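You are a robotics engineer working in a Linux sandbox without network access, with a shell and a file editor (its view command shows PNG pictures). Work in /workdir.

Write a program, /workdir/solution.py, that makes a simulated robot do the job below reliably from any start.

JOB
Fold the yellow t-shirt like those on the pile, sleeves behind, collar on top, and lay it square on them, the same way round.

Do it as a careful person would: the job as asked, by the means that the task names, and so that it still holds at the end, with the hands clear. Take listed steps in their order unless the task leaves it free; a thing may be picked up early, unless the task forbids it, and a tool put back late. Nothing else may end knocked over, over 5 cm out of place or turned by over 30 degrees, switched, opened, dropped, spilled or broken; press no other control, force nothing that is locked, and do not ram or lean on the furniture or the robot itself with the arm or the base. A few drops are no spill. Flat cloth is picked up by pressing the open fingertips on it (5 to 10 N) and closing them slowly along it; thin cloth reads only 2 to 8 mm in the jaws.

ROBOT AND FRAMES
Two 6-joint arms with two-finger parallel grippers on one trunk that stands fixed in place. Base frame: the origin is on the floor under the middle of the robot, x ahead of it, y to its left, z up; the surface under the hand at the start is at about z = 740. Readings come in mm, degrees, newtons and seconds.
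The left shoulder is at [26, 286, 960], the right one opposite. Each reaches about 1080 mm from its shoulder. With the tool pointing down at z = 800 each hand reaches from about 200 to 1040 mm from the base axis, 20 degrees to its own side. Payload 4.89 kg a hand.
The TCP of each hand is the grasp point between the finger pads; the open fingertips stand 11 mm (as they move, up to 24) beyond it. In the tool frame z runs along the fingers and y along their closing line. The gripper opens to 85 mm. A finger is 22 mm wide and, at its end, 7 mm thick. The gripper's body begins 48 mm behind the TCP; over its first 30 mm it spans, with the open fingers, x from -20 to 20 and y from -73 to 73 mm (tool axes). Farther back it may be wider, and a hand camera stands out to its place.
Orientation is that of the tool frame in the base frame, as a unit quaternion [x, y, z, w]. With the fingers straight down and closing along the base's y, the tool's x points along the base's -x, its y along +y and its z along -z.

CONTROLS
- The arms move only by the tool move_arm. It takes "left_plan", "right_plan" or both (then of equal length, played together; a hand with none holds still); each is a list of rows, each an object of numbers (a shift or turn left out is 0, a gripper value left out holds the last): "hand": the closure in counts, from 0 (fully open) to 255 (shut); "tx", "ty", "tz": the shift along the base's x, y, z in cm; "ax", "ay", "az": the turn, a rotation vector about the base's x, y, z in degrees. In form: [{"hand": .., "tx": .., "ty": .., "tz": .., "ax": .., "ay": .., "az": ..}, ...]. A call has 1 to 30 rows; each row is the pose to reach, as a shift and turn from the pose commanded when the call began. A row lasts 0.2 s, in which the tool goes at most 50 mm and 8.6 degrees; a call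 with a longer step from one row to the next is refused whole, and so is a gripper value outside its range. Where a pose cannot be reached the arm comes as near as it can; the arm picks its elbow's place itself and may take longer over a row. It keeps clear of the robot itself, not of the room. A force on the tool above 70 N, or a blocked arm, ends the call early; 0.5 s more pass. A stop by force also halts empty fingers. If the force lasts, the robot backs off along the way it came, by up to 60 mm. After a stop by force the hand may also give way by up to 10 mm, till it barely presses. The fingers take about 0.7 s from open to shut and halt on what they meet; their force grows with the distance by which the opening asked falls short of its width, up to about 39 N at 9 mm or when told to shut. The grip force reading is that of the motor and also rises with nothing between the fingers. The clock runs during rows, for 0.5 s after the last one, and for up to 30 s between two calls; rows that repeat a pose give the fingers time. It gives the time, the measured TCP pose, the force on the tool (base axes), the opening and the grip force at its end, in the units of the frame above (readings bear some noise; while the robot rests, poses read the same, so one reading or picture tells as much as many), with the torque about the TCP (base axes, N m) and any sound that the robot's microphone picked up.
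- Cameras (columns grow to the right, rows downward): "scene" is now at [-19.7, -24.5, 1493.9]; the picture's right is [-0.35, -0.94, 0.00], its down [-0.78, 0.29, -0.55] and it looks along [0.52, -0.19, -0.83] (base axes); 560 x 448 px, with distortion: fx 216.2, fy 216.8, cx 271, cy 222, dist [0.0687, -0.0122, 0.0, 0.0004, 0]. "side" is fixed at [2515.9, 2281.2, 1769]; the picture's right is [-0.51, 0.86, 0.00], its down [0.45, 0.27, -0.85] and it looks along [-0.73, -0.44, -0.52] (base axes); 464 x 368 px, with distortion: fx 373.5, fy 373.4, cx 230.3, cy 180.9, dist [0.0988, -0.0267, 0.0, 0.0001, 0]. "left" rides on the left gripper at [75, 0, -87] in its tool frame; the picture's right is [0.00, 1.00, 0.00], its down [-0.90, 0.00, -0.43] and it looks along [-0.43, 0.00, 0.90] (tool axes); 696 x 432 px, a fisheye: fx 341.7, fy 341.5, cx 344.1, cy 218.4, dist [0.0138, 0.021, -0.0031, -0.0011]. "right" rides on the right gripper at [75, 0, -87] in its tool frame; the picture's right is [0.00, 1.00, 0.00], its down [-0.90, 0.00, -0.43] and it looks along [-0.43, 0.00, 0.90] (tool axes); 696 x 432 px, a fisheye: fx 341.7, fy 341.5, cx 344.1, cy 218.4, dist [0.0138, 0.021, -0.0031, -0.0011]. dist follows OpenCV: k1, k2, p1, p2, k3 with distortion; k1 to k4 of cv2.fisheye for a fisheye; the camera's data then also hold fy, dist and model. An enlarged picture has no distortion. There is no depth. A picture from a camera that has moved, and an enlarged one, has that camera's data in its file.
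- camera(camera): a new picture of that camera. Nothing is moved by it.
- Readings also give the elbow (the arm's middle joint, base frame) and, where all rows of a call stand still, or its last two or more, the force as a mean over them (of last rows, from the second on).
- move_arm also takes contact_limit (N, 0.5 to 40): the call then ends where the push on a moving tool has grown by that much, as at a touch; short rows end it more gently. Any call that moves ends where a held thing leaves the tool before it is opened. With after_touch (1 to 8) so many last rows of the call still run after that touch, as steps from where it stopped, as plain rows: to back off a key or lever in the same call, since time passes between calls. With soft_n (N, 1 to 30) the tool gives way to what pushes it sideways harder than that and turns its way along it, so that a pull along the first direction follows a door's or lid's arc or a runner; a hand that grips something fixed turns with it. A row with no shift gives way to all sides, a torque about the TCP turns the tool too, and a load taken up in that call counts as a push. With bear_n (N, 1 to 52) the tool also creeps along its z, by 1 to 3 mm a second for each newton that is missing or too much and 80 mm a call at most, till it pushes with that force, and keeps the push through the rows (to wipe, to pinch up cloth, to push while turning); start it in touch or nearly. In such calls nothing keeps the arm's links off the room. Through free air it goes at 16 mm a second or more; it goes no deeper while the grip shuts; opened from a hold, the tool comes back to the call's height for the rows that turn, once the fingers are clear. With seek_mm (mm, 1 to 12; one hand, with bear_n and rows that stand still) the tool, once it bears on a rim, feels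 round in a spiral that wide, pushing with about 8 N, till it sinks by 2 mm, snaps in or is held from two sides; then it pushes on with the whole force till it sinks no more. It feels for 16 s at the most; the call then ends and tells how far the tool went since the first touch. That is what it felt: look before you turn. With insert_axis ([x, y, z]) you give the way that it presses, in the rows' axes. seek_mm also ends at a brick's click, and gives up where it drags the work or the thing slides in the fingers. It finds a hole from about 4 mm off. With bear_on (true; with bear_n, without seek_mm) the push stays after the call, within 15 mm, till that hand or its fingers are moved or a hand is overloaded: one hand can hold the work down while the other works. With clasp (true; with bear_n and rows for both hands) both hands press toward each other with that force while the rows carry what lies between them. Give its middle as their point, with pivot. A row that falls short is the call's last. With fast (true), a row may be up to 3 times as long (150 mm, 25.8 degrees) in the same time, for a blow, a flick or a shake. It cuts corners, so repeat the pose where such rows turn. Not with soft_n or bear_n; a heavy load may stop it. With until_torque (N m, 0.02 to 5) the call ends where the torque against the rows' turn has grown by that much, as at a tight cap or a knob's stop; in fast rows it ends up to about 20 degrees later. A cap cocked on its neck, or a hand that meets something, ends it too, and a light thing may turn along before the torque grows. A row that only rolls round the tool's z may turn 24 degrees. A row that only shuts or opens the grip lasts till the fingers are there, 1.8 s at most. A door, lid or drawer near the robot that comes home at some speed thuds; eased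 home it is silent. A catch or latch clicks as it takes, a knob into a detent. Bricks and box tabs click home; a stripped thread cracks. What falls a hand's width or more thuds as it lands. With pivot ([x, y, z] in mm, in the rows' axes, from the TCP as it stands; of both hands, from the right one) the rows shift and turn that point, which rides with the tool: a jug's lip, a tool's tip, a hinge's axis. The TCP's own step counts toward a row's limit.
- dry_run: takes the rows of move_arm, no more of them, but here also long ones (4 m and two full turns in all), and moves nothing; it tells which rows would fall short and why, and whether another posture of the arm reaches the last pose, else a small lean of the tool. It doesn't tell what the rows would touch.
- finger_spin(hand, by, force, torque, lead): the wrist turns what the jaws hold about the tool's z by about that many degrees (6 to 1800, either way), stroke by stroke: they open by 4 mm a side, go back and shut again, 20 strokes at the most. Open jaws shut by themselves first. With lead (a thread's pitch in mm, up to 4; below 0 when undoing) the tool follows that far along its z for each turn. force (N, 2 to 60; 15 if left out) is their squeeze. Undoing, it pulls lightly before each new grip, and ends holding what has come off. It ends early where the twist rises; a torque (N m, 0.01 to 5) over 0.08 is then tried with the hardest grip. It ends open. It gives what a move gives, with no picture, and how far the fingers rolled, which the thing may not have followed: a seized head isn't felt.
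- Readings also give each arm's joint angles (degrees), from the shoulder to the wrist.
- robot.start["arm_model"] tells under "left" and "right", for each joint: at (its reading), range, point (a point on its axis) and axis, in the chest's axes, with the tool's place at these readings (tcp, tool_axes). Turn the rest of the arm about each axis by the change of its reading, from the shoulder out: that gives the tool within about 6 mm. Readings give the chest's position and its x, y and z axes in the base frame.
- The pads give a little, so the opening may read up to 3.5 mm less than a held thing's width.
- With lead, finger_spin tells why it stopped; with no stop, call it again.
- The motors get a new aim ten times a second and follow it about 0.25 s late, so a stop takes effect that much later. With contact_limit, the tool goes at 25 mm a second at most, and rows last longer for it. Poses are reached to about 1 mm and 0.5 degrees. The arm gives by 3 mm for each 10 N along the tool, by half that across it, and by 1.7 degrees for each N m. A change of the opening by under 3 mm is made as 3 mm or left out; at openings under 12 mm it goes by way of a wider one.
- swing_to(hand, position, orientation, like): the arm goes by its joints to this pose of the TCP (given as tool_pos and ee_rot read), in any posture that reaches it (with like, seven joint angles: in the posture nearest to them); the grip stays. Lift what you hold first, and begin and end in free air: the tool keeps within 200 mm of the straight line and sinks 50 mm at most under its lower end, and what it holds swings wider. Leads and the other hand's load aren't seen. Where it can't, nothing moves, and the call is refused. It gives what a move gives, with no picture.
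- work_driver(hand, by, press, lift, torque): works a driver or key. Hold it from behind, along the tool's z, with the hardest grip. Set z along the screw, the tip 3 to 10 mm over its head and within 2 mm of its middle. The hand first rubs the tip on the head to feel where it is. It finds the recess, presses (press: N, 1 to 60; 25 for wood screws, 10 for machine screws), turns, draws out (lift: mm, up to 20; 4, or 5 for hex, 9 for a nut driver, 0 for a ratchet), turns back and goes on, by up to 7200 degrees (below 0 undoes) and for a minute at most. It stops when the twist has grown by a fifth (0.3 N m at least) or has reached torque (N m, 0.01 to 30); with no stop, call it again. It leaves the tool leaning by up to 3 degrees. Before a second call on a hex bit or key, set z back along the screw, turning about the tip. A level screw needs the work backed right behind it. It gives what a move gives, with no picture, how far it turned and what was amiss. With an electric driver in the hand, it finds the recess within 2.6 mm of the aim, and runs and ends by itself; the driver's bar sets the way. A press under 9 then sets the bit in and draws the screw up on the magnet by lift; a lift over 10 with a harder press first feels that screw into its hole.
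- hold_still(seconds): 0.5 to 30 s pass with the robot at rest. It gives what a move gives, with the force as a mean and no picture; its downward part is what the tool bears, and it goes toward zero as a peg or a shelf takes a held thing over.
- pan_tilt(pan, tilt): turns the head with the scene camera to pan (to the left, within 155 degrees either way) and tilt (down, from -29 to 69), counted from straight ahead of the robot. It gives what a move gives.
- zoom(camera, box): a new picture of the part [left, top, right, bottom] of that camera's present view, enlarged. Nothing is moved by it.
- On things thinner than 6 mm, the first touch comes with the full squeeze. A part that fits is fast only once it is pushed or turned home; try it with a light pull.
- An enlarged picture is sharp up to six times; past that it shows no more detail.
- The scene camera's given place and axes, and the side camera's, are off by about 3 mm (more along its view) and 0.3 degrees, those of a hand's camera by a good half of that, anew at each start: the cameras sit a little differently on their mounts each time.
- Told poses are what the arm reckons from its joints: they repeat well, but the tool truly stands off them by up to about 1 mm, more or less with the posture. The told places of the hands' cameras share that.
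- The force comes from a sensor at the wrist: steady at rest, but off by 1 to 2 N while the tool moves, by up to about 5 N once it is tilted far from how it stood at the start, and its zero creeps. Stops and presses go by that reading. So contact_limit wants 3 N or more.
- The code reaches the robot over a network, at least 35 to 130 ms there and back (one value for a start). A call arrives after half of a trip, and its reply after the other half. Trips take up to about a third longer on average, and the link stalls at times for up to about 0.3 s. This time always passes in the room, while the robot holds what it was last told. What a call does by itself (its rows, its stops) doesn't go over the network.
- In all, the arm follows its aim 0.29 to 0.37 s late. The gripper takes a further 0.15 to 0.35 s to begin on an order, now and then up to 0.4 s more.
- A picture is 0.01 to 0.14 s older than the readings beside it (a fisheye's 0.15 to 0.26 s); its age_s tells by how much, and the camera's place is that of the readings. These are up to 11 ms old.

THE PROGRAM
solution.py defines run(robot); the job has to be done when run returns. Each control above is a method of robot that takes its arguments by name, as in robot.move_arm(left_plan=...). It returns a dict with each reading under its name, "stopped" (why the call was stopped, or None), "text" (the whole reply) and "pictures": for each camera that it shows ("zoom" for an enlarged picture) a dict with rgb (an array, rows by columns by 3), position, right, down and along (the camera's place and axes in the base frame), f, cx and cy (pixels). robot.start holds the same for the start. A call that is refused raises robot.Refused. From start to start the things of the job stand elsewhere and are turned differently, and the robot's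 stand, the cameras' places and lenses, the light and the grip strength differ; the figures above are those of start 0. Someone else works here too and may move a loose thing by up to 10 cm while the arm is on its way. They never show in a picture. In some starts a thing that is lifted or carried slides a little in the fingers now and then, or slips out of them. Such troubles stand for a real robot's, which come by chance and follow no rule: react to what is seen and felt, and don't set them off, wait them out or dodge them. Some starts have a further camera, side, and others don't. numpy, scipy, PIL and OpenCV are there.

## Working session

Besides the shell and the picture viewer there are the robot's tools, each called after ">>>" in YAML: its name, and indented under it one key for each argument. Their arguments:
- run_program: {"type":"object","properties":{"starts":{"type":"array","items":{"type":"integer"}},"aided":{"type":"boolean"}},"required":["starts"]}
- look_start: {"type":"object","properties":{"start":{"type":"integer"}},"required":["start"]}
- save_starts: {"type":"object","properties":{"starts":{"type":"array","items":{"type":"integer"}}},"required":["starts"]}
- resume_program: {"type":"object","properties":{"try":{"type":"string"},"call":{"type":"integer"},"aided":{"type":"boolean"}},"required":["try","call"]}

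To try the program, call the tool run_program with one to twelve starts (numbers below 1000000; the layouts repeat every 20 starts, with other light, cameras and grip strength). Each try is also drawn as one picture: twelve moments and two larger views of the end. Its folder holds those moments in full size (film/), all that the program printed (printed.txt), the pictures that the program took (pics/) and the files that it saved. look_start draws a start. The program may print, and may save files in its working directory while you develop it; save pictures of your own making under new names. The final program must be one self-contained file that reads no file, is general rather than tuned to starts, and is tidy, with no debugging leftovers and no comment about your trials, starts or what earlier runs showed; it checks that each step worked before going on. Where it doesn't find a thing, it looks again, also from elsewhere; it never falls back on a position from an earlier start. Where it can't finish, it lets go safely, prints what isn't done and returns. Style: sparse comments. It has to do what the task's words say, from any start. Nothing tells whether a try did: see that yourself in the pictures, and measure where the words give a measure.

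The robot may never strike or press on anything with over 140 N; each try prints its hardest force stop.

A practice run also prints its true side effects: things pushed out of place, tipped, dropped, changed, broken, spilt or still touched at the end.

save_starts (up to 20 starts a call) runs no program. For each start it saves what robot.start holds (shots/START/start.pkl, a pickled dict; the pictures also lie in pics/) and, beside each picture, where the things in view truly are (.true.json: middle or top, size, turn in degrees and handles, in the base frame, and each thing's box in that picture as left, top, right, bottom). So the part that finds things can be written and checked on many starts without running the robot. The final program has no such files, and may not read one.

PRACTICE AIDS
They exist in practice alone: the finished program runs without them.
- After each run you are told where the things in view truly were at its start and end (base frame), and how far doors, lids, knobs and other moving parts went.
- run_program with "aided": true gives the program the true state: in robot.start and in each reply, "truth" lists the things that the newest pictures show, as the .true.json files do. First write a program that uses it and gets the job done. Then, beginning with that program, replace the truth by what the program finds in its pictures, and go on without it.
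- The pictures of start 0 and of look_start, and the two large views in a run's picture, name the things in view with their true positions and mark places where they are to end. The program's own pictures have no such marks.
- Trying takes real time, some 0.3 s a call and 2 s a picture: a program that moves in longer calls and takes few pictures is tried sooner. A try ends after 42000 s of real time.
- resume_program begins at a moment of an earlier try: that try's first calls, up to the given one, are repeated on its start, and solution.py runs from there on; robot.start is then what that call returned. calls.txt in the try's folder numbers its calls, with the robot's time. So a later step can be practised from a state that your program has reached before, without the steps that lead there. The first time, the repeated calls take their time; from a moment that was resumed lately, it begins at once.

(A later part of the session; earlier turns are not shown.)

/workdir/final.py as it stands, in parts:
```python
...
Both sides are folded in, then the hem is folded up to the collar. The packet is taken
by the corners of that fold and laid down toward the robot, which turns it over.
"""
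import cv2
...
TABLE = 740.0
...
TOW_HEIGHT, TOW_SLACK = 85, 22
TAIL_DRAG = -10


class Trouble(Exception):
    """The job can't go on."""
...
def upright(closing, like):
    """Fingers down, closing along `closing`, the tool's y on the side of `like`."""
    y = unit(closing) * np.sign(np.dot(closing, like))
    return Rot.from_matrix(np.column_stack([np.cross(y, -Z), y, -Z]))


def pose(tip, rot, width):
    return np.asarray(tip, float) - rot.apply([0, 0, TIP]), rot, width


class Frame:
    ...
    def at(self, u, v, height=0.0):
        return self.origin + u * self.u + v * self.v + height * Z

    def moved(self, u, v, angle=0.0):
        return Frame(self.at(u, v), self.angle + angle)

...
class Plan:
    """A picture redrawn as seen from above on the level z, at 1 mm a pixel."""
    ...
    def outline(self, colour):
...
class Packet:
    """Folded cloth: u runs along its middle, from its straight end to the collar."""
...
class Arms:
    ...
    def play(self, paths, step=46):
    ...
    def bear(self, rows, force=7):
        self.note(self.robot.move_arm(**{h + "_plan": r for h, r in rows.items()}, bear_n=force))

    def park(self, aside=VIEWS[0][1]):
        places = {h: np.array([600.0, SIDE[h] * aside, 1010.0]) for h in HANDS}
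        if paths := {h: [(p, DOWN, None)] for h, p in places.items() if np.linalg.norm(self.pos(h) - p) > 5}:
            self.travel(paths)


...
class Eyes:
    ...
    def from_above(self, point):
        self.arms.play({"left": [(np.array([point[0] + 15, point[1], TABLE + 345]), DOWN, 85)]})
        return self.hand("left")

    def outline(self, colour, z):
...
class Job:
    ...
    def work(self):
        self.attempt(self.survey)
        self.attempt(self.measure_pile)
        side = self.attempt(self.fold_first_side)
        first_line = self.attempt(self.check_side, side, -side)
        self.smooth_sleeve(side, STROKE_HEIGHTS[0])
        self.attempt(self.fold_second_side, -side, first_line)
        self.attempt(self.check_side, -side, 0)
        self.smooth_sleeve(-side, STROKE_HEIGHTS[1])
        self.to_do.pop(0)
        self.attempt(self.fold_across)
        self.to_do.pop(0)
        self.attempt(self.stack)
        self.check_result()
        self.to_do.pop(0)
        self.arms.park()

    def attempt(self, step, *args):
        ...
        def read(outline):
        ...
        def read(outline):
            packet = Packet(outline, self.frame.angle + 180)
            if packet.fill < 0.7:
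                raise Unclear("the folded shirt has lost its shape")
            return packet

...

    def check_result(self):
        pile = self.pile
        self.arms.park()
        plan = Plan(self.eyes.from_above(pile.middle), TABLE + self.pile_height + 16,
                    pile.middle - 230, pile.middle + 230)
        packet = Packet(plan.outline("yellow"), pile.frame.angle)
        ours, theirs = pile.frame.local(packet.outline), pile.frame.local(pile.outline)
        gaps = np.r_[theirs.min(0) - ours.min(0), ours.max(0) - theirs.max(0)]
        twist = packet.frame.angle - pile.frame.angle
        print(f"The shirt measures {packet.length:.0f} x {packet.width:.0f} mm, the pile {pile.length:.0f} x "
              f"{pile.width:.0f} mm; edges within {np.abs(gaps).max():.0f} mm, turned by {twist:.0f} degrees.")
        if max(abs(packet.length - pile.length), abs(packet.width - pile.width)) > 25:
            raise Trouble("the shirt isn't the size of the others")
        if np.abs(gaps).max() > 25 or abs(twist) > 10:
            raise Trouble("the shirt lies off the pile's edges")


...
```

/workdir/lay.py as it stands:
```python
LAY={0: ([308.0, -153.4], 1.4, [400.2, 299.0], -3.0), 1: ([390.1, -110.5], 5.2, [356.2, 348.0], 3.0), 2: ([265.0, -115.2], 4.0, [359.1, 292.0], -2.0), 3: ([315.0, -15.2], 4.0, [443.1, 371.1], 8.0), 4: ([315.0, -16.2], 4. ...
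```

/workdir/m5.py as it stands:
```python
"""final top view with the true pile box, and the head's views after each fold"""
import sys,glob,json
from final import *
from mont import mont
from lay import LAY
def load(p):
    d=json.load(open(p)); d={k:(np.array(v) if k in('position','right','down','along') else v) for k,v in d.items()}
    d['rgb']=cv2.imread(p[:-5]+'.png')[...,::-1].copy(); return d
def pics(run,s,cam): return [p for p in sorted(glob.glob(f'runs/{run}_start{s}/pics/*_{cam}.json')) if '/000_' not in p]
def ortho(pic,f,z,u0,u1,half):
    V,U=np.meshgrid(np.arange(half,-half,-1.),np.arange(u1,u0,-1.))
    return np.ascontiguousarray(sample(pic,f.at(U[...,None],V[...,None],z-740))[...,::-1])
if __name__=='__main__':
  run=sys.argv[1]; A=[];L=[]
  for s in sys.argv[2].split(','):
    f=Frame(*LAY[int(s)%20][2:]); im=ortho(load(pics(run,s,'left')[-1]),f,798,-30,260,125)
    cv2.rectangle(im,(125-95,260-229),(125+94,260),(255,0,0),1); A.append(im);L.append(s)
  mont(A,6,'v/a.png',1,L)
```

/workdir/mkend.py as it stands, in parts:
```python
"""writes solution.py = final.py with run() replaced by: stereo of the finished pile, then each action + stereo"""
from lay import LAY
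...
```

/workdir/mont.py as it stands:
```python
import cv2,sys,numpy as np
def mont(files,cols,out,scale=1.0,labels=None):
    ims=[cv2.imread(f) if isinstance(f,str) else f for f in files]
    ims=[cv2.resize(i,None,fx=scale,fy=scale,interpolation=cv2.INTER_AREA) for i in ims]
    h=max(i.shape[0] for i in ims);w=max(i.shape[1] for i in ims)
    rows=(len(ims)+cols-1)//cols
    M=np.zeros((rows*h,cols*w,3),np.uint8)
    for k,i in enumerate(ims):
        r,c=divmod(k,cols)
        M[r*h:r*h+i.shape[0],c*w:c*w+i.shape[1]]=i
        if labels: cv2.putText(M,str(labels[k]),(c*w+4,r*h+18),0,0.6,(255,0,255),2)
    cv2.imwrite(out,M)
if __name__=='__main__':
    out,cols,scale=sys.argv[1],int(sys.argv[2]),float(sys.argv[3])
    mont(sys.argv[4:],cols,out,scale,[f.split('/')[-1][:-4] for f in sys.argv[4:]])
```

View /workdir/v/a.png

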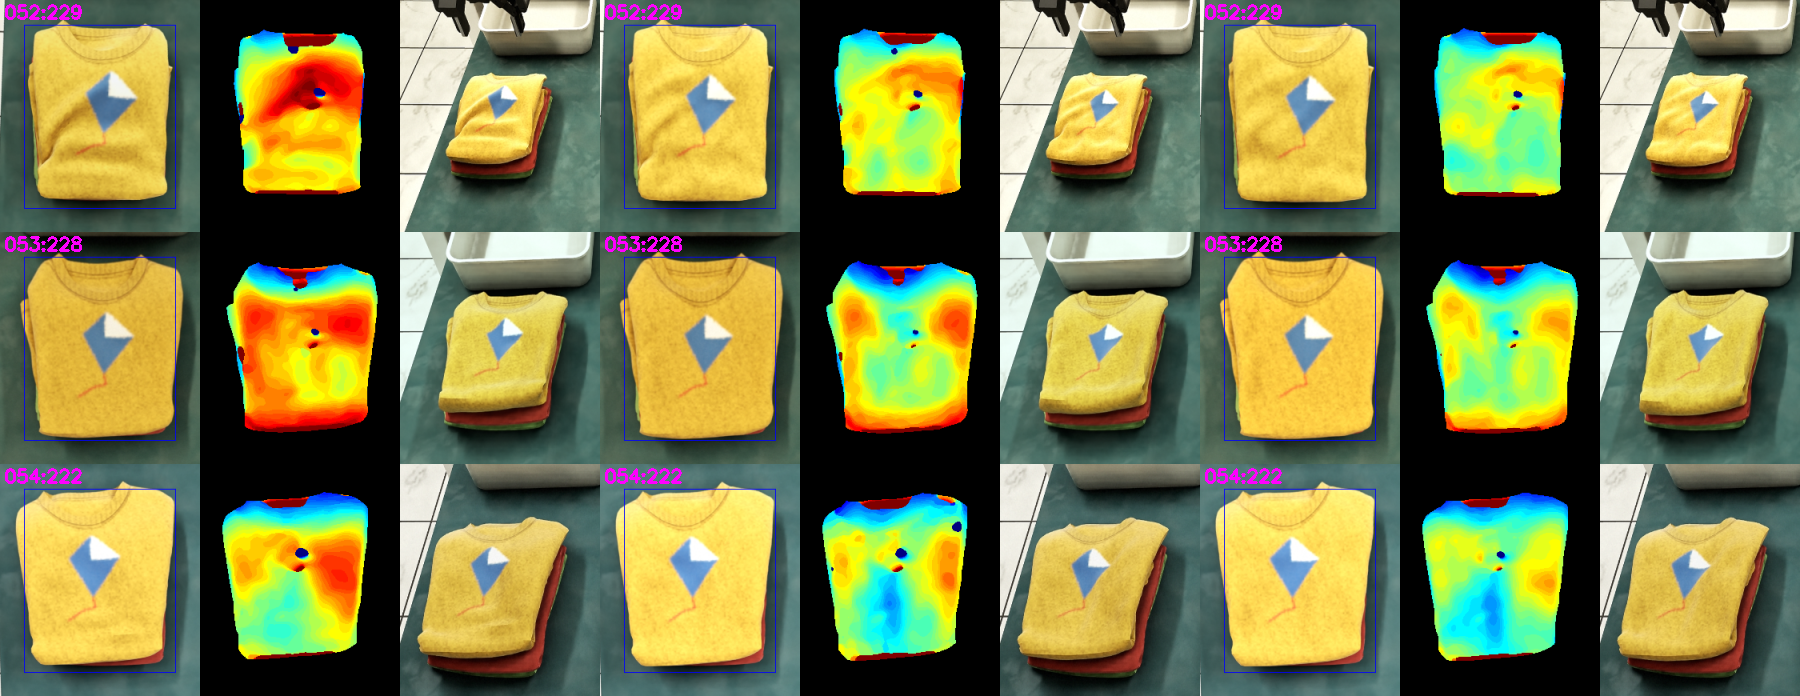

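```bash
cd /workdir && python3 - <<'E'
s=open('final_043.py').read()
def rep(a,b):
    global s
    assert s.count(a)==1,a
    s=s.replace(a,b)
rep('''by the corners of that fold and laid down toward the robot, which turns it over.
''','''by the corners of that fold, laid down toward the robot, which turns it over, and patted flat.
''')
rep('''TAIL_DRAG = -10
''','''TAIL_DRAG = -10
PATS = ((45, 0), (10, 0), (-25, 0), (-60, 0), (30, 38), (30, -38), (-60, -35), (-60, 35))  # from the packet's middle
''')
rep('''        self.attempt(self.stack)
        self.check_result()
''','''        self.attempt(self.stack)
        self.arms.park()
        self.pat_flat()
        self.check_result()
''')
rep('''    def check_result(self):
        pile = self.pile
        self.arms.park()
        plan = Plan(self.eyes.from_above(pile.middle), TABLE + self.pile_height + 16,
                    pile.middle - 230, pile.middle + 230)
        packet = Packet(plan.outline("yellow"), pile.frame.angle)
''','''    def packet_on_pile(self):
        middle = self.pile.middle
        plan = Plan(self.eyes.from_above(middle), TABLE + self.pile_height + 16, middle - 230, middle + 230)
        return Packet(plan.outline("yellow"), self.pile.frame.angle)

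    def pat_flat(self):
        """Presses straight down, since a stroke would drag the top layer along."""
        packet = self.packet_on_pile()
        if np.linalg.norm(packet.middle - self.pile.middle) > 40:
            raise Trouble("the shirt lies off the pile")
        f = packet.frame.moved(packet.length / 2, 0)
        rot = upright(f.v, f.v)
        for u, v in PATS:
            high, near, low = (pose(f.at(u, v, self.pile_height + z), rot, 40) for z in (60, 32, 16))
            self.arms.play({"left": [high, high, near, low]})
            self.arms.bear({"left": [{"tz": 0.0}] * 6}, 5)
            self.arms.play({"left": [near, high]})

    def check_result(self):
        pile, packet = self.pile, self.packet_on_pile()
''')
open('final.py','w').write(s)
E
cp final.py solution.py && python3 -m py_compile solution.py && awk 'length>120' solution.py && diff final_043.py solution.py | head -70
```

```text
4c4
< by the corners of that fold and laid down toward the robot, which turns it over.
---
> by the corners of that fold, laid down toward the robot, which turns it over, and patted flat.
31a32
> PATS = ((45, 0), (10, 0), (-25, 0), (-60, 0), (30, 38), (30, -38), (-60, -35), (-60, 35))  # from the packet's middle
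568a570,571
>         self.arms.park()
>         self.pat_flat()
860a864,881
>     def packet_on_pile(self):
>         middle = self.pile.middle
>         plan = Plan(self.eyes.from_above(middle), TABLE + self.pile_height + 16, middle - 230, middle + 230)
>         return Packet(plan.outline("yellow"), self.pile.frame.angle)
> 
>     def pat_flat(self):
>         """Presses straight down, since a stroke would drag the top layer along."""
>         packet = self.packet_on_pile()
>         if np.linalg.norm(packet.middle - self.pile.middle) > 40:
>             raise Trouble("the shirt lies off the pile")
>         f = packet.frame.moved(packet.length / 2, 0)
>         rot = upright(f.v, f.v)
>         for u, v in PATS:
>             high, near, low = (pose(f.at(u, v, self.pile_height + z), rot, 40) for z in (60, 32, 16))
>             self.arms.play({"left": [high, high, near, low]})
>             self.arms.bear({"left": [{"tz": 0.0}] * 6}, 5)
>             self.arms.play({"left": [near, high]})
> 
862,866c883
<         pile = self.pile
<         self.arms.park()
<         plan = Plan(self.eyes.from_above(pile.middle), TABLE + self.pile_height + 16,
<                     pile.middle - 230, pile.middle + 230)
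<         packet = Packet(plan.outline("yellow"), pile.frame.angle)
---
>         pile, packet = self.pile, self.packet_on_pile()
```

>>> run_program:
  starts: [401,402,403,406,408,409,410,411,413,415,417,418]

```text
start 401: the program ran to its end; ended at 172 s after 155 calls; force stops 0; side effects: none; picture: runs/055_start401/film.png
truly, at the start (base frame, mm): yellow t-shirt middle [609.0, -90.0, 742.0], its own corners (two of the hem, then the upper outer ends) [[825.0, 96.0, 742.0], [854.0, -235.0, 742.0], [517.0, -352.0, 743.0], [472.0, 151.0, 743.0]], the middle of its top edge [407.0, -108.0, 742.0], 100% lying open; folded t-shirt middle [470.0, 354.0, 771.0], turned -87.0 degrees; folded t-shirt middle [480.0, 359.0, 750.0], turned -90.0 degrees; jam jar middle [643.0, -459.0, 773.0], turned -90.0 degrees; jar clip middle [488.0, -463.0, 760.0], turned -84.0 degrees; jam jar middle [564.0, -502.0, 773.0], turned -90.0 degrees; jam jar middle [643.0, -545.0, 773.0], turned -90.0 degrees; jar clip middle [409.0, -512.0, 760.0], turned -97.0 degrees; jar clip middle [488.0, -560.0, 760.0], turned -94.0 degrees; jam jar middle [564.0, -588.0, 773.0], turned -90.0 degrees; washing basket middle [890.0, 315.0, 777.0], turned -88.0 degrees; jam jar middle [643.0, -631.0, 773.0], turned -90.0 degrees; jar clip middle [409.0, -608.0, 760.0], turned -87.0 degrees; jar clip middle [488.0, -656.0, 760.0], turned -81.0 degrees
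truly, at the end (base frame, mm): yellow t-shirt middle [462.0, 350.0, 793.0], its own corners (two of the hem, then the upper outer ends) [[547.0, 390.0, 791.0], [552.0, 316.0, 786.0], [502.0, 408.0, 794.0], [518.0, 301.0, 795.0]], the middle of its top edge [585.0, 343.0, 782.0], 27% lying open; jam jar middle [643.0, -459.0, 773.0], turned -90.0 degrees; folded t-shirt middle [470.0, 354.0, 771.0], turned -87.0 degrees; folded t-shirt middle [480.0, 359.0, 750.0], turned -90.0 degrees; jam jar middle [564.0, -502.0, 773.0], turned -90.0 degrees; jar clip middle [488.0, -463.0, 760.0], turned -84.0 degrees; jam jar middle [643.0, -545.0, 773.0], turned -90.0 degrees; jam jar middle [564.0, -588.0, 773.0], turned -90.0 degrees; jar clip middle [488.0, -560.0, 760.0], turned -94.0 degrees; jar clip middle [409.0, -512.0, 760.0], turned -97.0 degrees; washing basket middle [890.0, 315.0, 777.0], turned -88.0 degrees; jam jar middle [643.0, -631.0, 773.0], turned -90.0 degrees; jar clip middle [409.0, -608.0, 760.0], turned -87.0 degrees; jar clip middle [488.0, -656.0, 760.0], turned -81.0 degrees
The shirt measures 234 x 175 mm, the pile 218 x 177 mm; edges within 13 mm, turned by -3 degrees.

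start 402: the program ran to its end; ended at 169 s after 152 calls; force stops 0; side effects: none; picture: runs/055_start402/film.png
truly, at the start (base frame, mm): yellow t-shirt middle [484.0, -100.0, 742.0], its own corners (two of the hem, then the upper outer ends) [[703.0, 82.0, 742.0], [727.0, -250.0, 742.0], [387.0, -360.0, 743.0], [352.0, 143.0, 743.0]], the middle of its top edge [282.0, -114.0, 742.0], 100% lying open; washing basket middle [790.0, 265.0, 777.0], turned -88.0 degrees; folded t-shirt middle [473.0, 288.0, 771.0], turned -92.0 degrees; jam jar middle [543.0, -509.0, 773.0], turned -90.0 degrees; folded t-shirt middle [483.0, 289.0, 750.0], turned -95.0 degrees; jam jar middle [464.0, -552.0, 773.0], turned -90.0 degrees; jar clip middle [388.0, -514.0, 760.0], turned -84.0 degrees; jam jar middle [543.0, -595.0, 773.0], turned -90.0 degrees; jam jar middle [464.0, -638.0, 773.0], turned -90.0 degrees; jar clip middle [388.0, -610.0, 760.0], turned -94.0 degrees; jar clip middle [309.0, -562.0, 760.0], turned -97.0 degrees; jam jar middle [543.0, -681.0, 773.0], turned -90.0 degrees; jar clip middle [309.0, -658.0, 760.0], turned -87.0 degrees; jar clip middle [388.0, -706.0, 760.0], turned -81.0 degrees
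truly, at the end (base frame, mm): yellow t-shirt middle [473.0, 297.0, 793.0], its own corners (two of the hem, then the upper outer ends) [[562.0, 349.0, 786.0], [555.0, 253.0, 791.0], [515.0, 360.0, 797.0], [516.0, 246.0, 791.0]], the middle of its top edge [591.0, 299.0, 776.0], 27% lying open; folded t-shirt middle [473.0, 288.0, 771.0], turned -92.0 degrees; folded t-shirt middle [483.0, 289.0, 750.0], turned -95.0 degrees; jam jar middle [543.0, -509.0, 773.0], turned -90.0 degrees; washing basket middle [790.0, 265.0, 777.0], turned -88.0 degrees; jam jar middle [464.0, -552.0, 773.0], turned -90.0 degrees; jam jar middle [543.0, -595.0, 773.0], turned -90.0 degrees; jar clip middle [388.0, -514.0, 760.0], turned -84.0 degrees; jam jar middle [464.0, -638.0, 773.0], turned -90.0 degrees; jam jar middle [543.0, -681.0, 773.0], turned -90.0 degrees; jar clip middle [388.0, -610.0, 760.0], turned -94.0 degrees; jar clip middle [309.0, -562.0, 760.0], turned -97.0 degrees
The shirt measures 223 x 172 mm, the pile 218 x 177 mm; edges within 13 mm, turned by 5 degrees.

start 403: the program ran to its end; ended at 161 s after 143 calls; force stops 0; side effects: none; picture: runs/055_start403/film.png
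truly, at the start (base frame, mm): yellow t-shirt middle [534.0, 0.0, 742.0], its own corners (two of the hem, then the upper outer ends) [[753.0, 182.0, 742.0], [777.0, -150.0, 742.0], [437.0, -260.0, 743.0], [402.0, 243.0, 743.0]], the middle of its top edge [332.0, -15.0, 742.0], 100% lying open; folded t-shirt middle [556.0, 387.0, 771.0], turned -82.0 degrees; folded t-shirt middle [567.0, 397.0, 750.0], turned -85.0 degrees; washing basket middle [840.0, 365.0, 777.0], turned -88.0 degrees; jam jar middle [593.0, -409.0, 773.0], turned -90.0 degrees; jam jar middle [514.0, -452.0, 773.0], turned -90.0 degrees; jam jar middle [593.0, -495.0, 773.0], turned -90.0 degrees; jar clip middle [438.0, -414.0, 760.0], turned -84.0 degrees; jam jar middle [514.0, -538.0, 773.0], turned -90.0 degrees; jam jar middle [593.0, -581.0, 773.0], turned -90.0 degrees
truly, at the end (base frame, mm): yellow t-shirt middle [549.0, 387.0, 794.0], its own corners (two of the hem, then the upper outer ends) [[638.0, 454.0, 789.0], [642.0, 362.0, 792.0], [574.0, 448.0, 795.0], [609.0, 337.0, 795.0]], the middle of its top edge [664.0, 389.0, 783.0], 26% lying open; jam jar middle [593.0, -409.0, 773.0], turned -90.0 degrees; folded t-shirt middle [556.0, 387.0, 771.0], turned -82.0 degrees; folded t-shirt middle [567.0, 397.0, 750.0], turned -85.0 degrees; jam jar middle [514.0, -452.0, 773.0], turned -90.0 degrees; jam jar middle [593.0, -495.0, 773.0], turned -90.0 degrees; jar clip middle [438.0, -414.0, 760.0], turned -84.0 degrees; jam jar middle [514.0, -538.0, 773.0], turned -90.0 degrees; jam jar middle [593.0, -581.0, 773.0], turned -90.0 degrees; jar clip middle [438.0, -510.0, 760.0], turned -94.0 degrees; washing basket middle [840.0, 365.0, 777.0], turned -88.0 degrees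; jar clip middle [359.0, -462.0, 760.0], turned -97.0 degrees; jar clip middle [438.0, -606.0, 760.0], turned -81.0 degrees; jar clip middle [359.0, -558.0, 760.0], turned -87.0 degrees
The shirt measures 227 x 178 mm, the pile 219 x 177 mm; edges within 10 mm, turned by -1 degrees.

start 406: the program ran to its end; ended at 167 s after 145 calls; force stops 0; side effects: none; picture: runs/055_start406/film.png
truly, at the start (base frame, mm): yellow t-shirt middle [487.0, 15.0, 742.0], its own corners (two of the hem, then the upper outer ends) [[707.0, 196.0, 742.0], [729.0, -137.0, 742.0], [389.0, -245.0, 743.0], [356.0, 259.0, 743.0]], the middle of its top edge [285.0, 2.0, 742.0], 100% lying open; washing basket middle [790.0, 415.0, 777.0], turned -88.0 degrees; jam jar middle [543.0, -359.0, 773.0], turned -90.0 degrees; jam jar middle [464.0, -402.0, 773.0], turned -90.0 degrees; jar clip middle [388.0, -364.0, 760.0], turned -84.0 degrees; folded t-shirt middle [484.0, 438.0, 771.0], turned -94.0 degrees; jam jar middle [543.0, -445.0, 773.0], turned -90.0 degrees; folded t-shirt middle [494.0, 437.0, 750.0], turned -97.0 degrees; jam jar middle [464.0, -488.0, 773.0], turned -90.0 degrees; jar clip middle [388.0, -460.0, 760.0], turned -94.0 degrees; jar clip middle [309.0, -412.0, 760.0], turned -97.0 degrees; jam jar middle [543.0, -531.0, 773.0], turned -90.0 degrees
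truly, at the end (base frame, mm): yellow t-shirt middle [474.0, 439.0, 793.0], its own corners (two of the hem, then the upper outer ends) [[573.0, 470.0, 788.0], [553.0, 407.0, 792.0], [514.0, 496.0, 796.0], [515.0, 383.0, 791.0]], the middle of its top edge [588.0, 428.0, 783.0], 27% lying open; jam jar middle [543.0, -359.0, 773.0], turned -90.0 degrees; jam jar middle [543.0, -445.0, 773.0], turned -90.0 degrees; jam jar middle [464.0, -402.0, 773.0], turned -90.0 degrees; folded t-shirt middle [484.0, 438.0, 771.0], turned -94.0 degrees; folded t-shirt middle [494.0, 437.0, 750.0], turned -97.0 degrees; jam jar middle [464.0, -488.0, 773.0], turned -90.0 degrees; jam jar middle [543.0, -531.0, 773.0], turned -90.0 degrees; washing basket middle [790.0, 415.0, 777.0], turned -88.0 degrees; jar clip middle [388.0, -364.0, 760.0], turned -84.0 degrees; jar clip middle [388.0, -460.0, 760.0], turned -94.0 degrees; jar clip middle [309.0, -412.0, 760.0], turned -97.0 degrees; jar clip middle [388.0, -556.0, 760.0], turned -81.0 degrees; jar clip middle [309.0, -508.0, 760.0], turned -87.0 degrees
The shirt measures 226 x 175 mm, the pile 218 x 177 mm; edges within 4 mm, turned by 0 degrees.

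start 408: the program ran to its end; ended at 178 s after 150 calls; force stops 0; side effects: none; picture: runs/055_start408/film.png
truly, at the start (base frame, mm): yellow t-shirt middle [534.0, -50.0, 742.0], its own corners (two of the hem, then the upper outer ends) [[753.0, 132.0, 742.0], [777.0, -200.0, 742.0], [437.0, -310.0, 743.0], [402.0, 193.0, 743.0]], the middle of its top edge [332.0, -64.0, 742.0], 100% lying open; jam jar middle [593.0, -459.0, 773.0], turned -90.0 degrees; folded t-shirt middle [572.0, 310.0, 771.0], turned -88.0 degrees; folded t-shirt middle [582.0, 314.0, 750.0], turned -91.0 degrees; jam jar middle [593.0, -545.0, 773.0], turned -90.0 degrees; jam jar middle [514.0, -502.0, 773.0], turned -90.0 degrees; jar clip middle [438.0, -464.0, 760.0], turned -84.0 degrees; jam jar middle [514.0, -588.0, 773.0], turned -90.0 degrees; jam jar middle [593.0, -631.0, 773.0], turned -90.0 degrees; jar clip middle [438.0, -560.0, 760.0], turned -94.0 degrees; washing basket middle [840.0, 315.0, 777.0], turned -88.0 degrees; jar clip middle [359.0, -512.0, 760.0], turned -97.0 degrees
truly, at the end (base frame, mm): yellow t-shirt middle [554.0, 316.0, 794.0], its own corners (two of the hem, then the upper outer ends) [[654.0, 361.0, 785.0], [652.0, 298.0, 785.0], [600.0, 378.0, 797.0], [582.0, 246.0, 795.0]], the middle of its top edge [665.0, 318.0, 783.0], 25% lying open; folded t-shirt middle [572.0, 310.0, 771.0], turned -88.0 degrees; folded t-shirt middle [582.0, 314.0, 750.0], turned -91.0 degrees; jam jar middle [593.0, -459.0, 773.0], turned -90.0 degrees; jam jar middle [514.0, -502.0, 773.0], turned -90.0 degrees; jam jar middle [593.0, -545.0, 773.0], turned -90.0 degrees; jar clip middle [438.0, -464.0, 760.0], turned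 -84.0 degrees; washing basket middle [840.0, 315.0, 777.0], turned -88.0 degrees; jam jar middle [514.0, -588.0, 773.0], turned -90.0 degrees; jar clip middle [438.0, -560.0, 760.0], turned -94.0 degrees; jam jar middle [593.0, -631.0, 773.0], turned -90.0 degrees; jar clip middle [359.0, -512.0, 760.0], turned -97.0 degrees; jar clip middle [438.0, -656.0, 760.0], turned -81.0 degrees; jar clip middle [359.0, -608.0, 760.0], turned -87.0 degrees
The shirt measures 223 x 171 mm, the pile 220 x 178 mm; edges within 9 mm, turned by 3 degrees.

start 409: the program ran to its end; ended at 160 s after 141 calls; force stops 0; side effects: none; picture: runs/055_start409/film.png
truly, at the start (base frame, mm): yellow t-shirt middle [634.0, 0.0, 742.0], its own corners (two of the hem, then the upper outer ends) [[853.0, 182.0, 742.0], [877.0, -150.0, 742.0], [537.0, -260.0, 743.0], [502.0, 244.0, 743.0]], the middle of its top edge [432.0, -14.0, 742.0], 100% lying open; folded t-shirt middle [623.0, 394.0, 771.0], turned -88.0 degrees; folded t-shirt middle [634.0, 399.0, 750.0], turned -90.0 degrees; jam jar middle [693.0, -409.0, 773.0], turned -90.0 degrees; jam jar middle [614.0, -452.0, 773.0], turned -90.0 degrees; jam jar middle [693.0, -495.0, 773.0], turned -90.0 degrees; jar clip middle [538.0, -413.0, 760.0], turned -84.0 degrees; jam jar middle [614.0, -538.0, 773.0], turned -90.0 degrees; jam jar middle [693.0, -581.0, 773.0], turned -90.0 degrees; jar clip middle [538.0, -510.0, 760.0], turned -94.0 degrees; jar clip middle [459.0, -462.0, 760.0], turned -97.0 degrees; washing basket middle [940.0, 365.0, 777.0], turned -88.0 degrees; jar clip middle [538.0, -606.0, 760.0], turned -81.0 degrees; jar clip middle [459.0, -558.0, 760.0], turned -87.0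 degrees
truly, at the end (base frame, mm): yellow t-shirt middle [623.0, 397.0, 794.0], its own corners (two of the hem, then the upper outer ends) [[696.0, 452.0, 783.0], [700.0, 355.0, 786.0], [683.0, 431.0, 796.0], [672.0, 356.0, 799.0]], the middle of its top edge [744.0, 402.0, 774.0], 29% lying open; folded t-shirt middle [623.0, 394.0, 771.0], turned -88.0 degrees; jam jar middle [693.0, -409.0, 773.0], turned -90.0 degrees; jam jar middle [614.0, -452.0, 773.0], turned -90.0 degrees; jar clip middle [538.0, -413.0, 760.0], turned -84.0 degrees; folded t-shirt middle [634.0, 399.0, 750.0], turned -90.0 degrees; jam jar middle [693.0, -495.0, 773.0], turned -90.0 degrees; jar clip middle [538.0, -510.0, 760.0], turned -94.0 degrees; jar clip middle [459.0, -462.0, 760.0], turned -97.0 degrees; jam jar middle [614.0, -538.0, 773.0], turned -90.0 degrees; jam jar middle [693.0, -581.0, 773.0], turned -90.0 degrees; jar clip middle [459.0, -558.0, 760.0], turned -87.0 degrees; jar clip middle [538.0, -606.0, 760.0], turned -81.0 degrees; washing basket middle [940.0, 365.0, 777.0], turned -88.0 degrees
The shirt measures 229 x 185 mm, the pile 218 x 177 mm; edges within 14 mm, turned by -1 degrees.

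start 410: the program ran to its end; ended at 164 s after 149 calls; force stops 0; side effects: none; picture: runs/055_start410/film.png
truly, at the start (base frame, mm): yellow t-shirt middle [584.0, -100.0, 742.0], its own corners (two of the hem, then the upper outer ends) [[803.0, 82.0, 742.0], [827.0, -250.0, 742.0], [487.0, -360.0, 743.0], [452.0, 144.0, 743.0]], the middle of its top edge [382.0, -114.0, 742.0], 100% lying open; folded t-shirt middle [480.0, 262.0, 771.0], turned -75.0 degrees; jam jar middle [643.0, -509.0, 773.0], turned -90.0 degrees; folded t-shirt middle [490.0, 274.0, 750.0], turned -78.0 degrees; jam jar middle [564.0, -552.0, 773.0], turned -90.0 degrees; jar clip middle [488.0, -513.0, 760.0], turned -84.0 degrees; jam jar middle [643.0, -595.0, 773.0], turned -90.0 degrees; jam jar middle [564.0, -638.0, 773.0], turned -90.0 degrees; jar clip middle [488.0, -610.0, 760.0], turned -94.0 degrees; jar clip middle [409.0, -562.0, 760.0], turned -97.0 degrees; jam jar middle [643.0, -681.0, 773.0], turned -90.0 degrees
truly, at the end (base frame, mm): yellow t-shirt middle [484.0, 268.0, 794.0], its own corners (two of the hem, then the upper outer ends) [[552.0, 330.0, 785.0], [580.0, 248.0, 785.0], [506.0, 333.0, 795.0], [559.0, 257.0, 801.0]], the middle of its top edge [595.0, 297.0, 774.0], 27% lying open; folded t-shirt middle [480.0, 262.0, 771.0], turned -75.0 degrees; folded t-shirt middle [490.0, 274.0, 750.0], turned -78.0 degrees; jam jar middle [643.0, -509.0, 773.0], turned -90.0 degrees; jam jar middle [564.0, -552.0, 773.0], turned -90.0 degrees; jar clip middle [488.0, -513.0, 760.0], turned -84.0 degrees; jam jar middle [643.0, -595.0, 773.0], turned -90.0 degrees; washing basket middle [890.0, 265.0, 777.0], turned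 -88.0 degrees; jar clip middle [409.0, -562.0, 760.0], turned -97.0 degrees; jar clip middle [488.0, -610.0, 760.0], turned -94.0 degrees; jam jar middle [564.0, -638.0, 773.0], turned -90.0 degrees; jam jar middle [643.0, -681.0, 773.0], turned -90.0 degrees
The shirt measures 227 x 179 mm, the pile 220 x 178 mm; edges within 15 mm, turned by 3 degrees.

start 411: the program ran to its end; ended at 180 s after 159 calls; force stops 0; side effects: none; picture: runs/055_start411/film.png
truly, at the start (base frame, mm): yellow t-shirt middle [555.0, -61.0, 742.0], its own corners (two of the hem, then the upper outer ends) [[754.0, 143.0, 742.0], [812.0, -185.0, 742.0], [486.0, -329.0, 743.0], [398.0, 167.0, 743.0]], the middle of its top edge [355.0, -96.0, 742.0], 100% lying open; washing basket middle [840.0, 365.0, 777.0], turned -88.0 degrees; folded t-shirt middle [465.0, 363.0, 771.0], turned -84.0 degrees; jam jar middle [593.0, -409.0, 773.0], turned -90.0 degrees; folded t-shirt middle [477.0, 372.0, 750.0], turned -86.0 degrees; jam jar middle [514.0, -452.0, 773.0], turned -90.0 degrees; jam jar middle [593.0, -495.0, 773.0], turned -90.0 degrees; jar clip middle [438.0, -414.0, 760.0], turned -84.0 degrees; jam jar middle [514.0, -538.0, 773.0], turned -90.0 degrees; jam jar middle [593.0, -581.0, 773.0], turned -90.0 degrees; jar clip middle [438.0, -510.0, 760.0], turned -94.0 degrees; jar clip middle [359.0, -462.0, 760.0], turned -97.0 degrees
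truly, at the end (base frame, mm): yellow t-shirt middle [447.0, 368.0, 794.0], its own corners (two of the hem, then the upper outer ends) [[520.0, 405.0, 786.0], [541.0, 328.0, 788.0], [506.0, 425.0, 788.0], [505.0, 318.0, 803.0]], the middle of its top edge [567.0, 398.0, 783.0], 28% lying open; jam jar middle [593.0, -409.0, 773.0], turned -90.0 degrees; folded t-shirt middle [465.0, 363.0, 771.0], turned -84.0 degrees; jam jar middle [514.0, -452.0, 773.0], turned -90.0 degrees; jam jar middle [593.0, -495.0, 773.0], turned -90.0 degrees; folded t-shirt middle [477.0, 372.0, 750.0], turned -86.0 degrees; jar clip middle [438.0, -414.0, 760.0], turned -84.0 degrees; jam jar middle [514.0, -538.0, 773.0], turned -90.0 degrees; jam jar middle [593.0, -581.0, 773.0], turned -90.0 degrees; jar clip middle [438.0, -510.0, 760.0], turned -94.0 degrees; washing basket middle [840.0, 365.0, 777.0], turned -88.0 degrees; jar clip middle [359.0, -462.0, 760.0], turned -97.0 degrees; jar clip middle [438.0, -606.0, 760.0], turned -81.0 degrees; jar clip middle [359.0, -558.0, 760.0], turned -87.0 degrees
The shirt measures 234 x 173 mm, the pile 217 x 176 mm; edges within 13 mm, turned by 3 degrees.

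start 413: the program ran to its end; ended at 162 s after 153 calls; force stops 0; side effects: none; picture: runs/055_start413/film.png
truly, at the start (base frame, mm): yellow t-shirt middle [589.0, -147.0, 742.0], its own corners (two of the hem, then the upper outer ends) [[804.0, 40.0, 742.0], [835.0, -292.0, 742.0], [498.0, -409.0, 743.0], [451.0, 93.0, 743.0]], the middle of its top edge [387.0, -166.0, 742.0], 100% lying open; folded t-shirt middle [499.0, 282.0, 771.0], turned -87.0 degrees; folded t-shirt middle [510.0, 287.0, 750.0], turned -90.0 degrees; washing basket middle [840.0, 265.0, 777.0], turned -88.0 degrees; jam jar middle [593.0, -509.0, 773.0], turned -90.0 degrees; jam jar middle [514.0, -552.0, 773.0], turned -90.0 degrees; jar clip middle [438.0, -514.0, 760.0], turned -84.0 degrees; jam jar middle [593.0, -595.0, 773.0], turned -90.0 degrees; jam jar middle [514.0, -638.0, 773.0], turned -90.0 degrees; jar clip middle [438.0, -610.0, 760.0], turned -94.0 degrees; jar clip middle [359.0, -562.0, 760.0], turned -97.0 degrees; jam jar middle [593.0, -681.0, 773.0], turned -90.0 degrees
truly, at the end (base frame, mm): yellow t-shirt middle [495.0, 286.0, 793.0], its own corners (two of the hem, then the upper outer ends) [[567.0, 339.0, 786.0], [581.0, 230.0, 785.0], [539.0, 338.0, 791.0], [564.0, 253.0, 795.0]], the middle of its top edge [617.0, 298.0, 779.0], 30% lying open; folded t-shirt middle [499.0, 282.0, 771.0], turned -87.0 degrees; folded t-shirt middle [510.0, 287.0, 750.0], turned -90.0 degrees; jam jar middle [593.0, -509.0, 773.0], turned -90.0 degrees; jam jar middle [514.0, -552.0, 773.0], turned -90.0 degrees; jar clip middle [438.0, -514.0, 760.0], turned -84.0 degrees; washing basket middle [840.0, 265.0, 777.0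], turned -88.0 degrees; jam jar middle [593.0, -595.0, 773.0], turned -90.0 degrees; jam jar middle [514.0, -638.0, 773.0], turned -90.0 degrees; jar clip middle [438.0, -610.0, 760.0], turned -94.0 degrees; jar clip middle [359.0, -562.0, 760.0], turned -97.0 degrees; jam jar middle [593.0, -681.0, 773.0], turned -90.0 degrees
The shirt measures 235 x 188 mm, the pile 218 x 177 mm; edges within 17 mm, turned by -0 degrees.

start 415: the program ran to its end; ended at 137 s after 123 calls; force stops 0; side effects: none; picture: runs/055_start415/film.png
truly, at the start (base frame, mm): yellow t-shirt middle [534.0, -50.0, 742.0], its own corners (two of the hem, then the upper outer ends) [[753.0, 132.0, 742.0], [777.0, -200.0, 742.0], [437.0, -310.0, 743.0], [402.0, 193.0, 743.0]], the middle of its top edge [332.0, -65.0, 742.0], 100% lying open; folded t-shirt middle [554.0, 338.0, 771.0], turned -85.0 degrees; folded t-shirt middle [566.0, 346.0, 750.0], turned -87.0 degrees; jam jar middle [593.0, -459.0, 773.0], turned -90.0 degrees; jam jar middle [514.0, -502.0, 773.0], turned -90.0 degrees; jar clip middle [438.0, -464.0, 760.0], turned -84.0 degrees; washing basket middle [840.0, 315.0, 777.0], turned -88.0 degrees; jam jar middle [593.0, -545.0, 773.0], turned -90.0 degrees; jam jar middle [514.0, -588.0, 773.0], turned -90.0 degrees; jar clip middle [438.0, -560.0, 760.0], turned -94.0 degrees; jar clip middle [359.0, -512.0, 760.0], turned -97.0 degrees; jam jar middle [593.0, -631.0, 773.0], turned -90.0 degrees
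truly, at the end (base frame, mm): yellow t-shirt middle [576.0, 272.0, 798.0], its own corners (two of the hem, then the upper outer ends) [[599.0, 221.0, 742.0], [627.0, 244.0, 789.0], [639.0, 293.0, 794.0], [521.0, 237.0, 753.0]], the middle of its top edge [662.0, 231.0, 748.0], 19% lying open; folded t-shirt middle [554.0, 338.0, 771.0], turned -85.0 degrees; folded t-shirt middle [566.0, 346.0, 750.0], turned -87.0 degrees; jam jar middle [593.0, -459.0, 773.0], turned -90.0 degrees; jam jar middle [514.0, -502.0, 773.0], turned -90.0 degrees; jam jar middle [593.0, -545.0, 773.0], turned -90.0 degrees; jar clip middle [438.0, -464.0, 760.0], turned -84.0 degrees; washing basket middle [840.0, 315.0, 777.0], turned -88.0 degrees; jam jar middle [514.0, -588.0, 773.0], turned -90.0 degrees; jar clip middle [438.0, -560.0, 760.0], turned -94.0 degrees; jam jar middle [593.0, -631.0, 773.0], turned -90.0 degrees; jar clip middle [359.0, -512.0, 760.0], turned -97.0 degrees; jar clip middle [438.0, -656.0, 760.0], turned -81.0 degrees; jar clip middle [359.0, -608.0, 760.0], turned -87.0 degrees
Stopped: the shirt lies off the pile. Not done: laying it square on the pile.

start 417: the program ran to its end; ended at 176 s after 145 calls; force stops 0; side effects: none; picture: runs/055_start417/film.png
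truly, at the start (base frame, mm): yellow t-shirt middle [559.0, 63.0, 742.0], its own corners (two of the hem, then the upper outer ends) [[778.0, 245.0, 742.0], [802.0, -87.0, 742.0], [462.0, -197.0, 742.0], [427.0, 306.0, 742.0]], the middle of its top edge [357.0, 48.0, 742.0], 100% lying open; jam jar middle [593.0, -309.0, 773.0], turned -90.0 degrees; folded t-shirt middle [516.0, 494.0, 771.0], turned -87.0 degrees; folded t-shirt middle [527.0, 499.0, 750.0], turned -90.0 degrees; jam jar middle [593.0, -395.0, 773.0], turned -90.0 degrees; jam jar middle [514.0, -352.0, 773.0], turned -90.0 degrees; jar clip middle [438.0, -314.0, 760.0], turned -84.0 degrees; jam jar middle [514.0, -438.0, 773.0], turned -90.0 degrees; jam jar middle [593.0, -481.0, 773.0], turned -90.0 degrees; jar clip middle [438.0, -410.0, 760.0], turned -94.0 degrees
truly, at the end (base frame, mm): yellow t-shirt middle [508.0, 494.0, 793.0], its own corners (two of the hem, then the upper outer ends) [[585.0, 532.0, 783.0], [595.0, 454.0, 786.0], [566.0, 547.0, 798.0], [562.0, 448.0, 793.0]], the middle of its top edge [632.0, 499.0, 782.0], 28% lying open; jam jar middle [593.0, -309.0, 773.0], turned -90.0 degrees; jam jar middle [593.0, -395.0, 773.0], turned -90.0 degrees; jam jar middle [514.0, -352.0, 773.0], turned -90.0 degrees; jam jar middle [514.0, -438.0, 773.0], turned -90.0 degrees; jam jar middle [593.0, -481.0, 773.0], turned -90.0 degrees; jar clip middle [438.0, -314.0, 760.0], turned -84.0 degrees; folded t-shirt middle [516.0, 494.0, 771.0], turned -87.0 degrees; jar clip middle [438.0, -410.0, 760.0], turned -94.0 degrees; folded t-shirt middle [527.0, 499.0, 750.0], turned -90.0 degrees; jar clip middle [438.0, -506.0, 760.0], turned -81.0 degrees; jar clip middle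 [359.0, -362.0, 760.0], turned -97.0 degrees; jar clip middle [359.0, -458.0, 760.0], turned -87.0 degrees; washing basket middle [840.0, 465.0, 777.0], turned -88.0 degrees; leaflet middle [769.0, -680.0, 873.0], turned -90.0 degrees
The shirt measures 234 x 177 mm, the pile 218 x 177 mm; edges within 12 mm, turned by -1 degrees.

start 418: the program ran to its end; ended at 182 s after 150 calls; force stops 0; side effects: none; picture: runs/055_start418/film.png
truly, at the start (base frame, mm): yellow t-shirt middle [534.0, 50.0, 742.0], its own corners (two of the hem, then the upper outer ends) [[753.0, 232.0, 742.0], [777.0, -100.0, 742.0], [437.0, -210.0, 743.0], [402.0, 293.0, 743.0]], the middle of its top edge [332.0, 35.0, 742.0], 100% lying open; folded t-shirt middle [514.0, 406.0, 771.0], turned -79.0 degrees; folded t-shirt middle [525.0, 419.0, 750.0], turned -81.0 degrees; jam jar middle [593.0, -359.0, 773.0], turned -90.0 degrees; washing basket middle [840.0, 415.0, 777.0], turned -88.0 degrees; jam jar middle [514.0, -402.0, 773.0], turned -90.0 degrees; jam jar middle [593.0, -445.0, 773.0], turned -90.0 degrees; jar clip middle [438.0, -364.0, 760.0], turned -84.0 degrees; jam jar middle [514.0, -488.0, 773.0], turned -90.0 degrees; jam jar middle [593.0, -531.0, 773.0], turned -90.0 degrees; jar clip middle [438.0, -460.0, 760.0], turned -94.0 degrees
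truly, at the end (base frame, mm): yellow t-shirt middle [505.0, 407.0, 793.0], its own corners (two of the hem, then the upper outer ends) [[594.0, 451.0, 791.0], [595.0, 395.0, 791.0], [555.0, 470.0, 795.0], [555.0, 353.0, 791.0]], the middle of its top edge [616.0, 450.0, 783.0], 27% lying open; jam jar middle [593.0, -359.0, 773.0], turned -90.0 degrees; jam jar middle [514.0, -402.0, 773.0], turned -90.0 degrees; jam jar middle [593.0, -445.0, 773.0], turned -90.0 degrees; folded t-shirt middle [514.0, 406.0, 771.0], turned -79.0 degrees; folded t-shirt middle [524.0, 419.0, 750.0], turned -81.0 degrees; jam jar middle [514.0, -488.0, 773.0], turned -90.0 degrees; jar clip middle [438.0, -364.0, 760.0], turned -84.0 degrees; jam jar middle [593.0, -531.0, 773.0], turned -90.0 degrees; jar clip middle [438.0, -460.0, 760.0], turned -94.0 degrees; jar clip middle [359.0, -412.0, 760.0], turned -97.0 degrees; washing basket middle [840.0, 415.0, 777.0], turned -88.0 degrees; jar clip middle [438.0, -556.0, 760.0], turned -81.0 degrees; jar clip middle [359.0, -508.0, 760.0], turned -87.0 degrees
The shirt measures 232 x 179 mm, the pile 219 x 177 mm; edges within 12 mm, turned by 2 degrees.
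```

View /workdir/runs/055_start415/film.png

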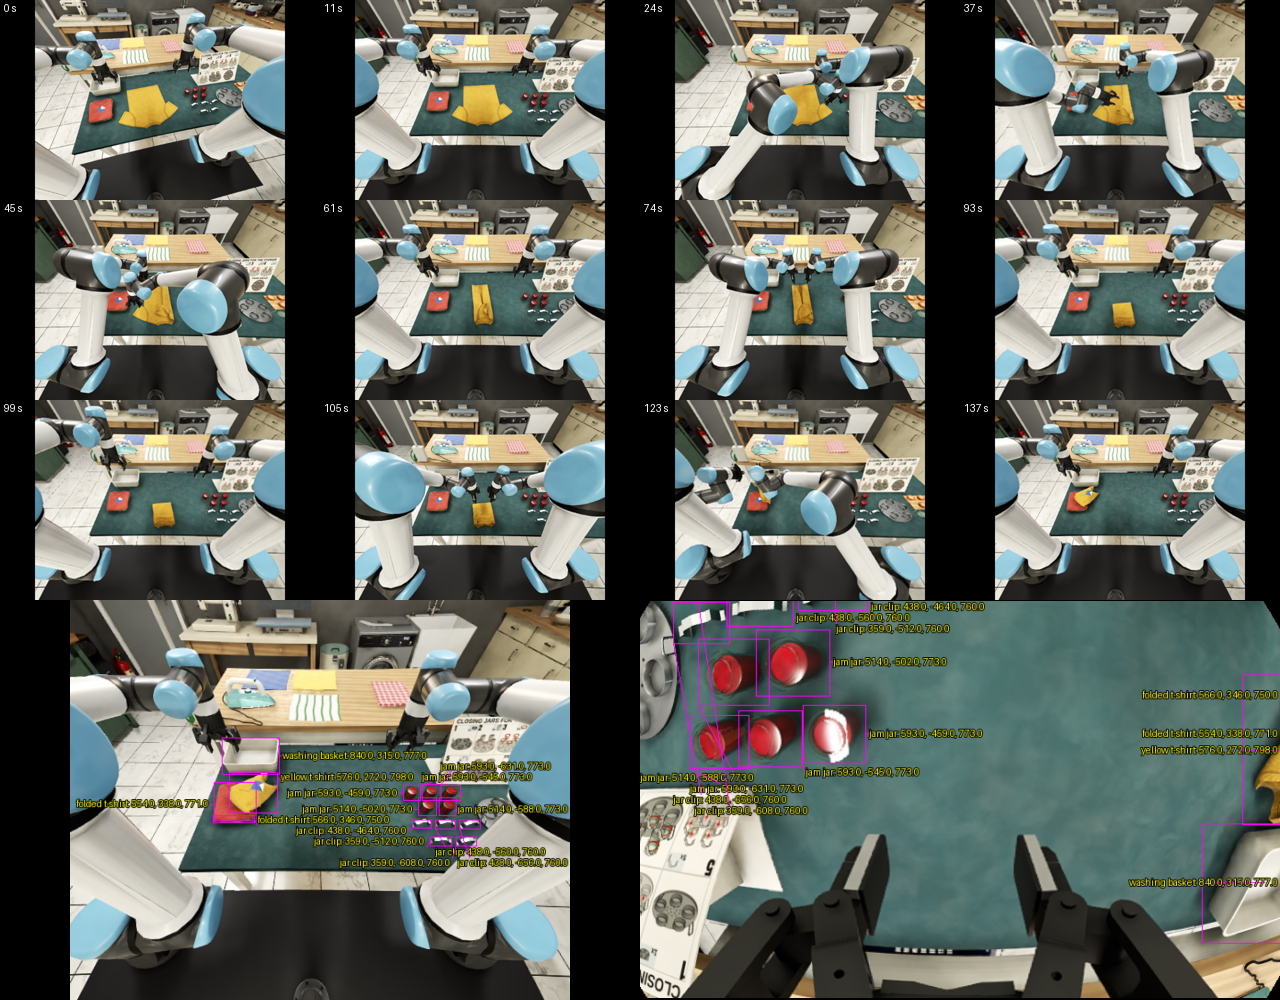

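```bash
cd /workdir && cp final.py final_055.py; tail -36 runs/055_start415/calls.txt | tr '\n' ';'; echo; ls runs/055_start415/pics | grep json | tail -16 | tr '\n' ' '; ls runs/055_start415/film; python3 m5.py 055 401,402,403,406,408,409,410,411,413,415,417,418
```

```text
88 96.6 s hold_still;89 96.7 s camera;90 98.3 s move_arm;91 99.4 s hold_still;92 99.5 s camera;93 101.0 s move_arm;94 101.2 s camera;95 101.7 s zoom;96 101.8 s dry_run;97 105.2 s move_arm;98 105.4 s camera;99 106.9 s hold_still;100 107.0 s camera;101 107.2 s camera;102 108.6 s move_arm;103 109.9 s move_arm;104 112.1 s move_arm;105 115.0 s move_arm;106 116.2 s hold_still;107 116.3 s camera;108 116.5 s dry_run;109 116.6 s dry_run;110 116.8 s dry_run;111 119.6 s move_arm;112 122.4 s move_arm;113 122.5 s dry_run;114 122.7 s dry_run;115 126.4 s move_arm;116 126.6 s dry_run;117 129.3 s move_arm;118 129.5 s dry_run;119 133.0 s move_arm;120 134.8 s move_arm;121 135.9 s hold_still;122 136.1 s camera;123 137.3 s move_arm;
074_scene.json 076_left.json 077_right.json 092_scene.json 093_zoom.json 094_scene.json 095_zoom.json 098_left.json 102_left.json 104_scene.json 105_zoom.json 108_scene.json 110_left.json 111_right.json 118_scene.json 135_left.json 00_0s.png
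01_11s.png
02_24s.png
03_37s.png
04_45s.png
05_61s.png
06_74s.png
07_93s.png
08_99s.png
09_105s.png
10_123s.png
11_137s.png
```

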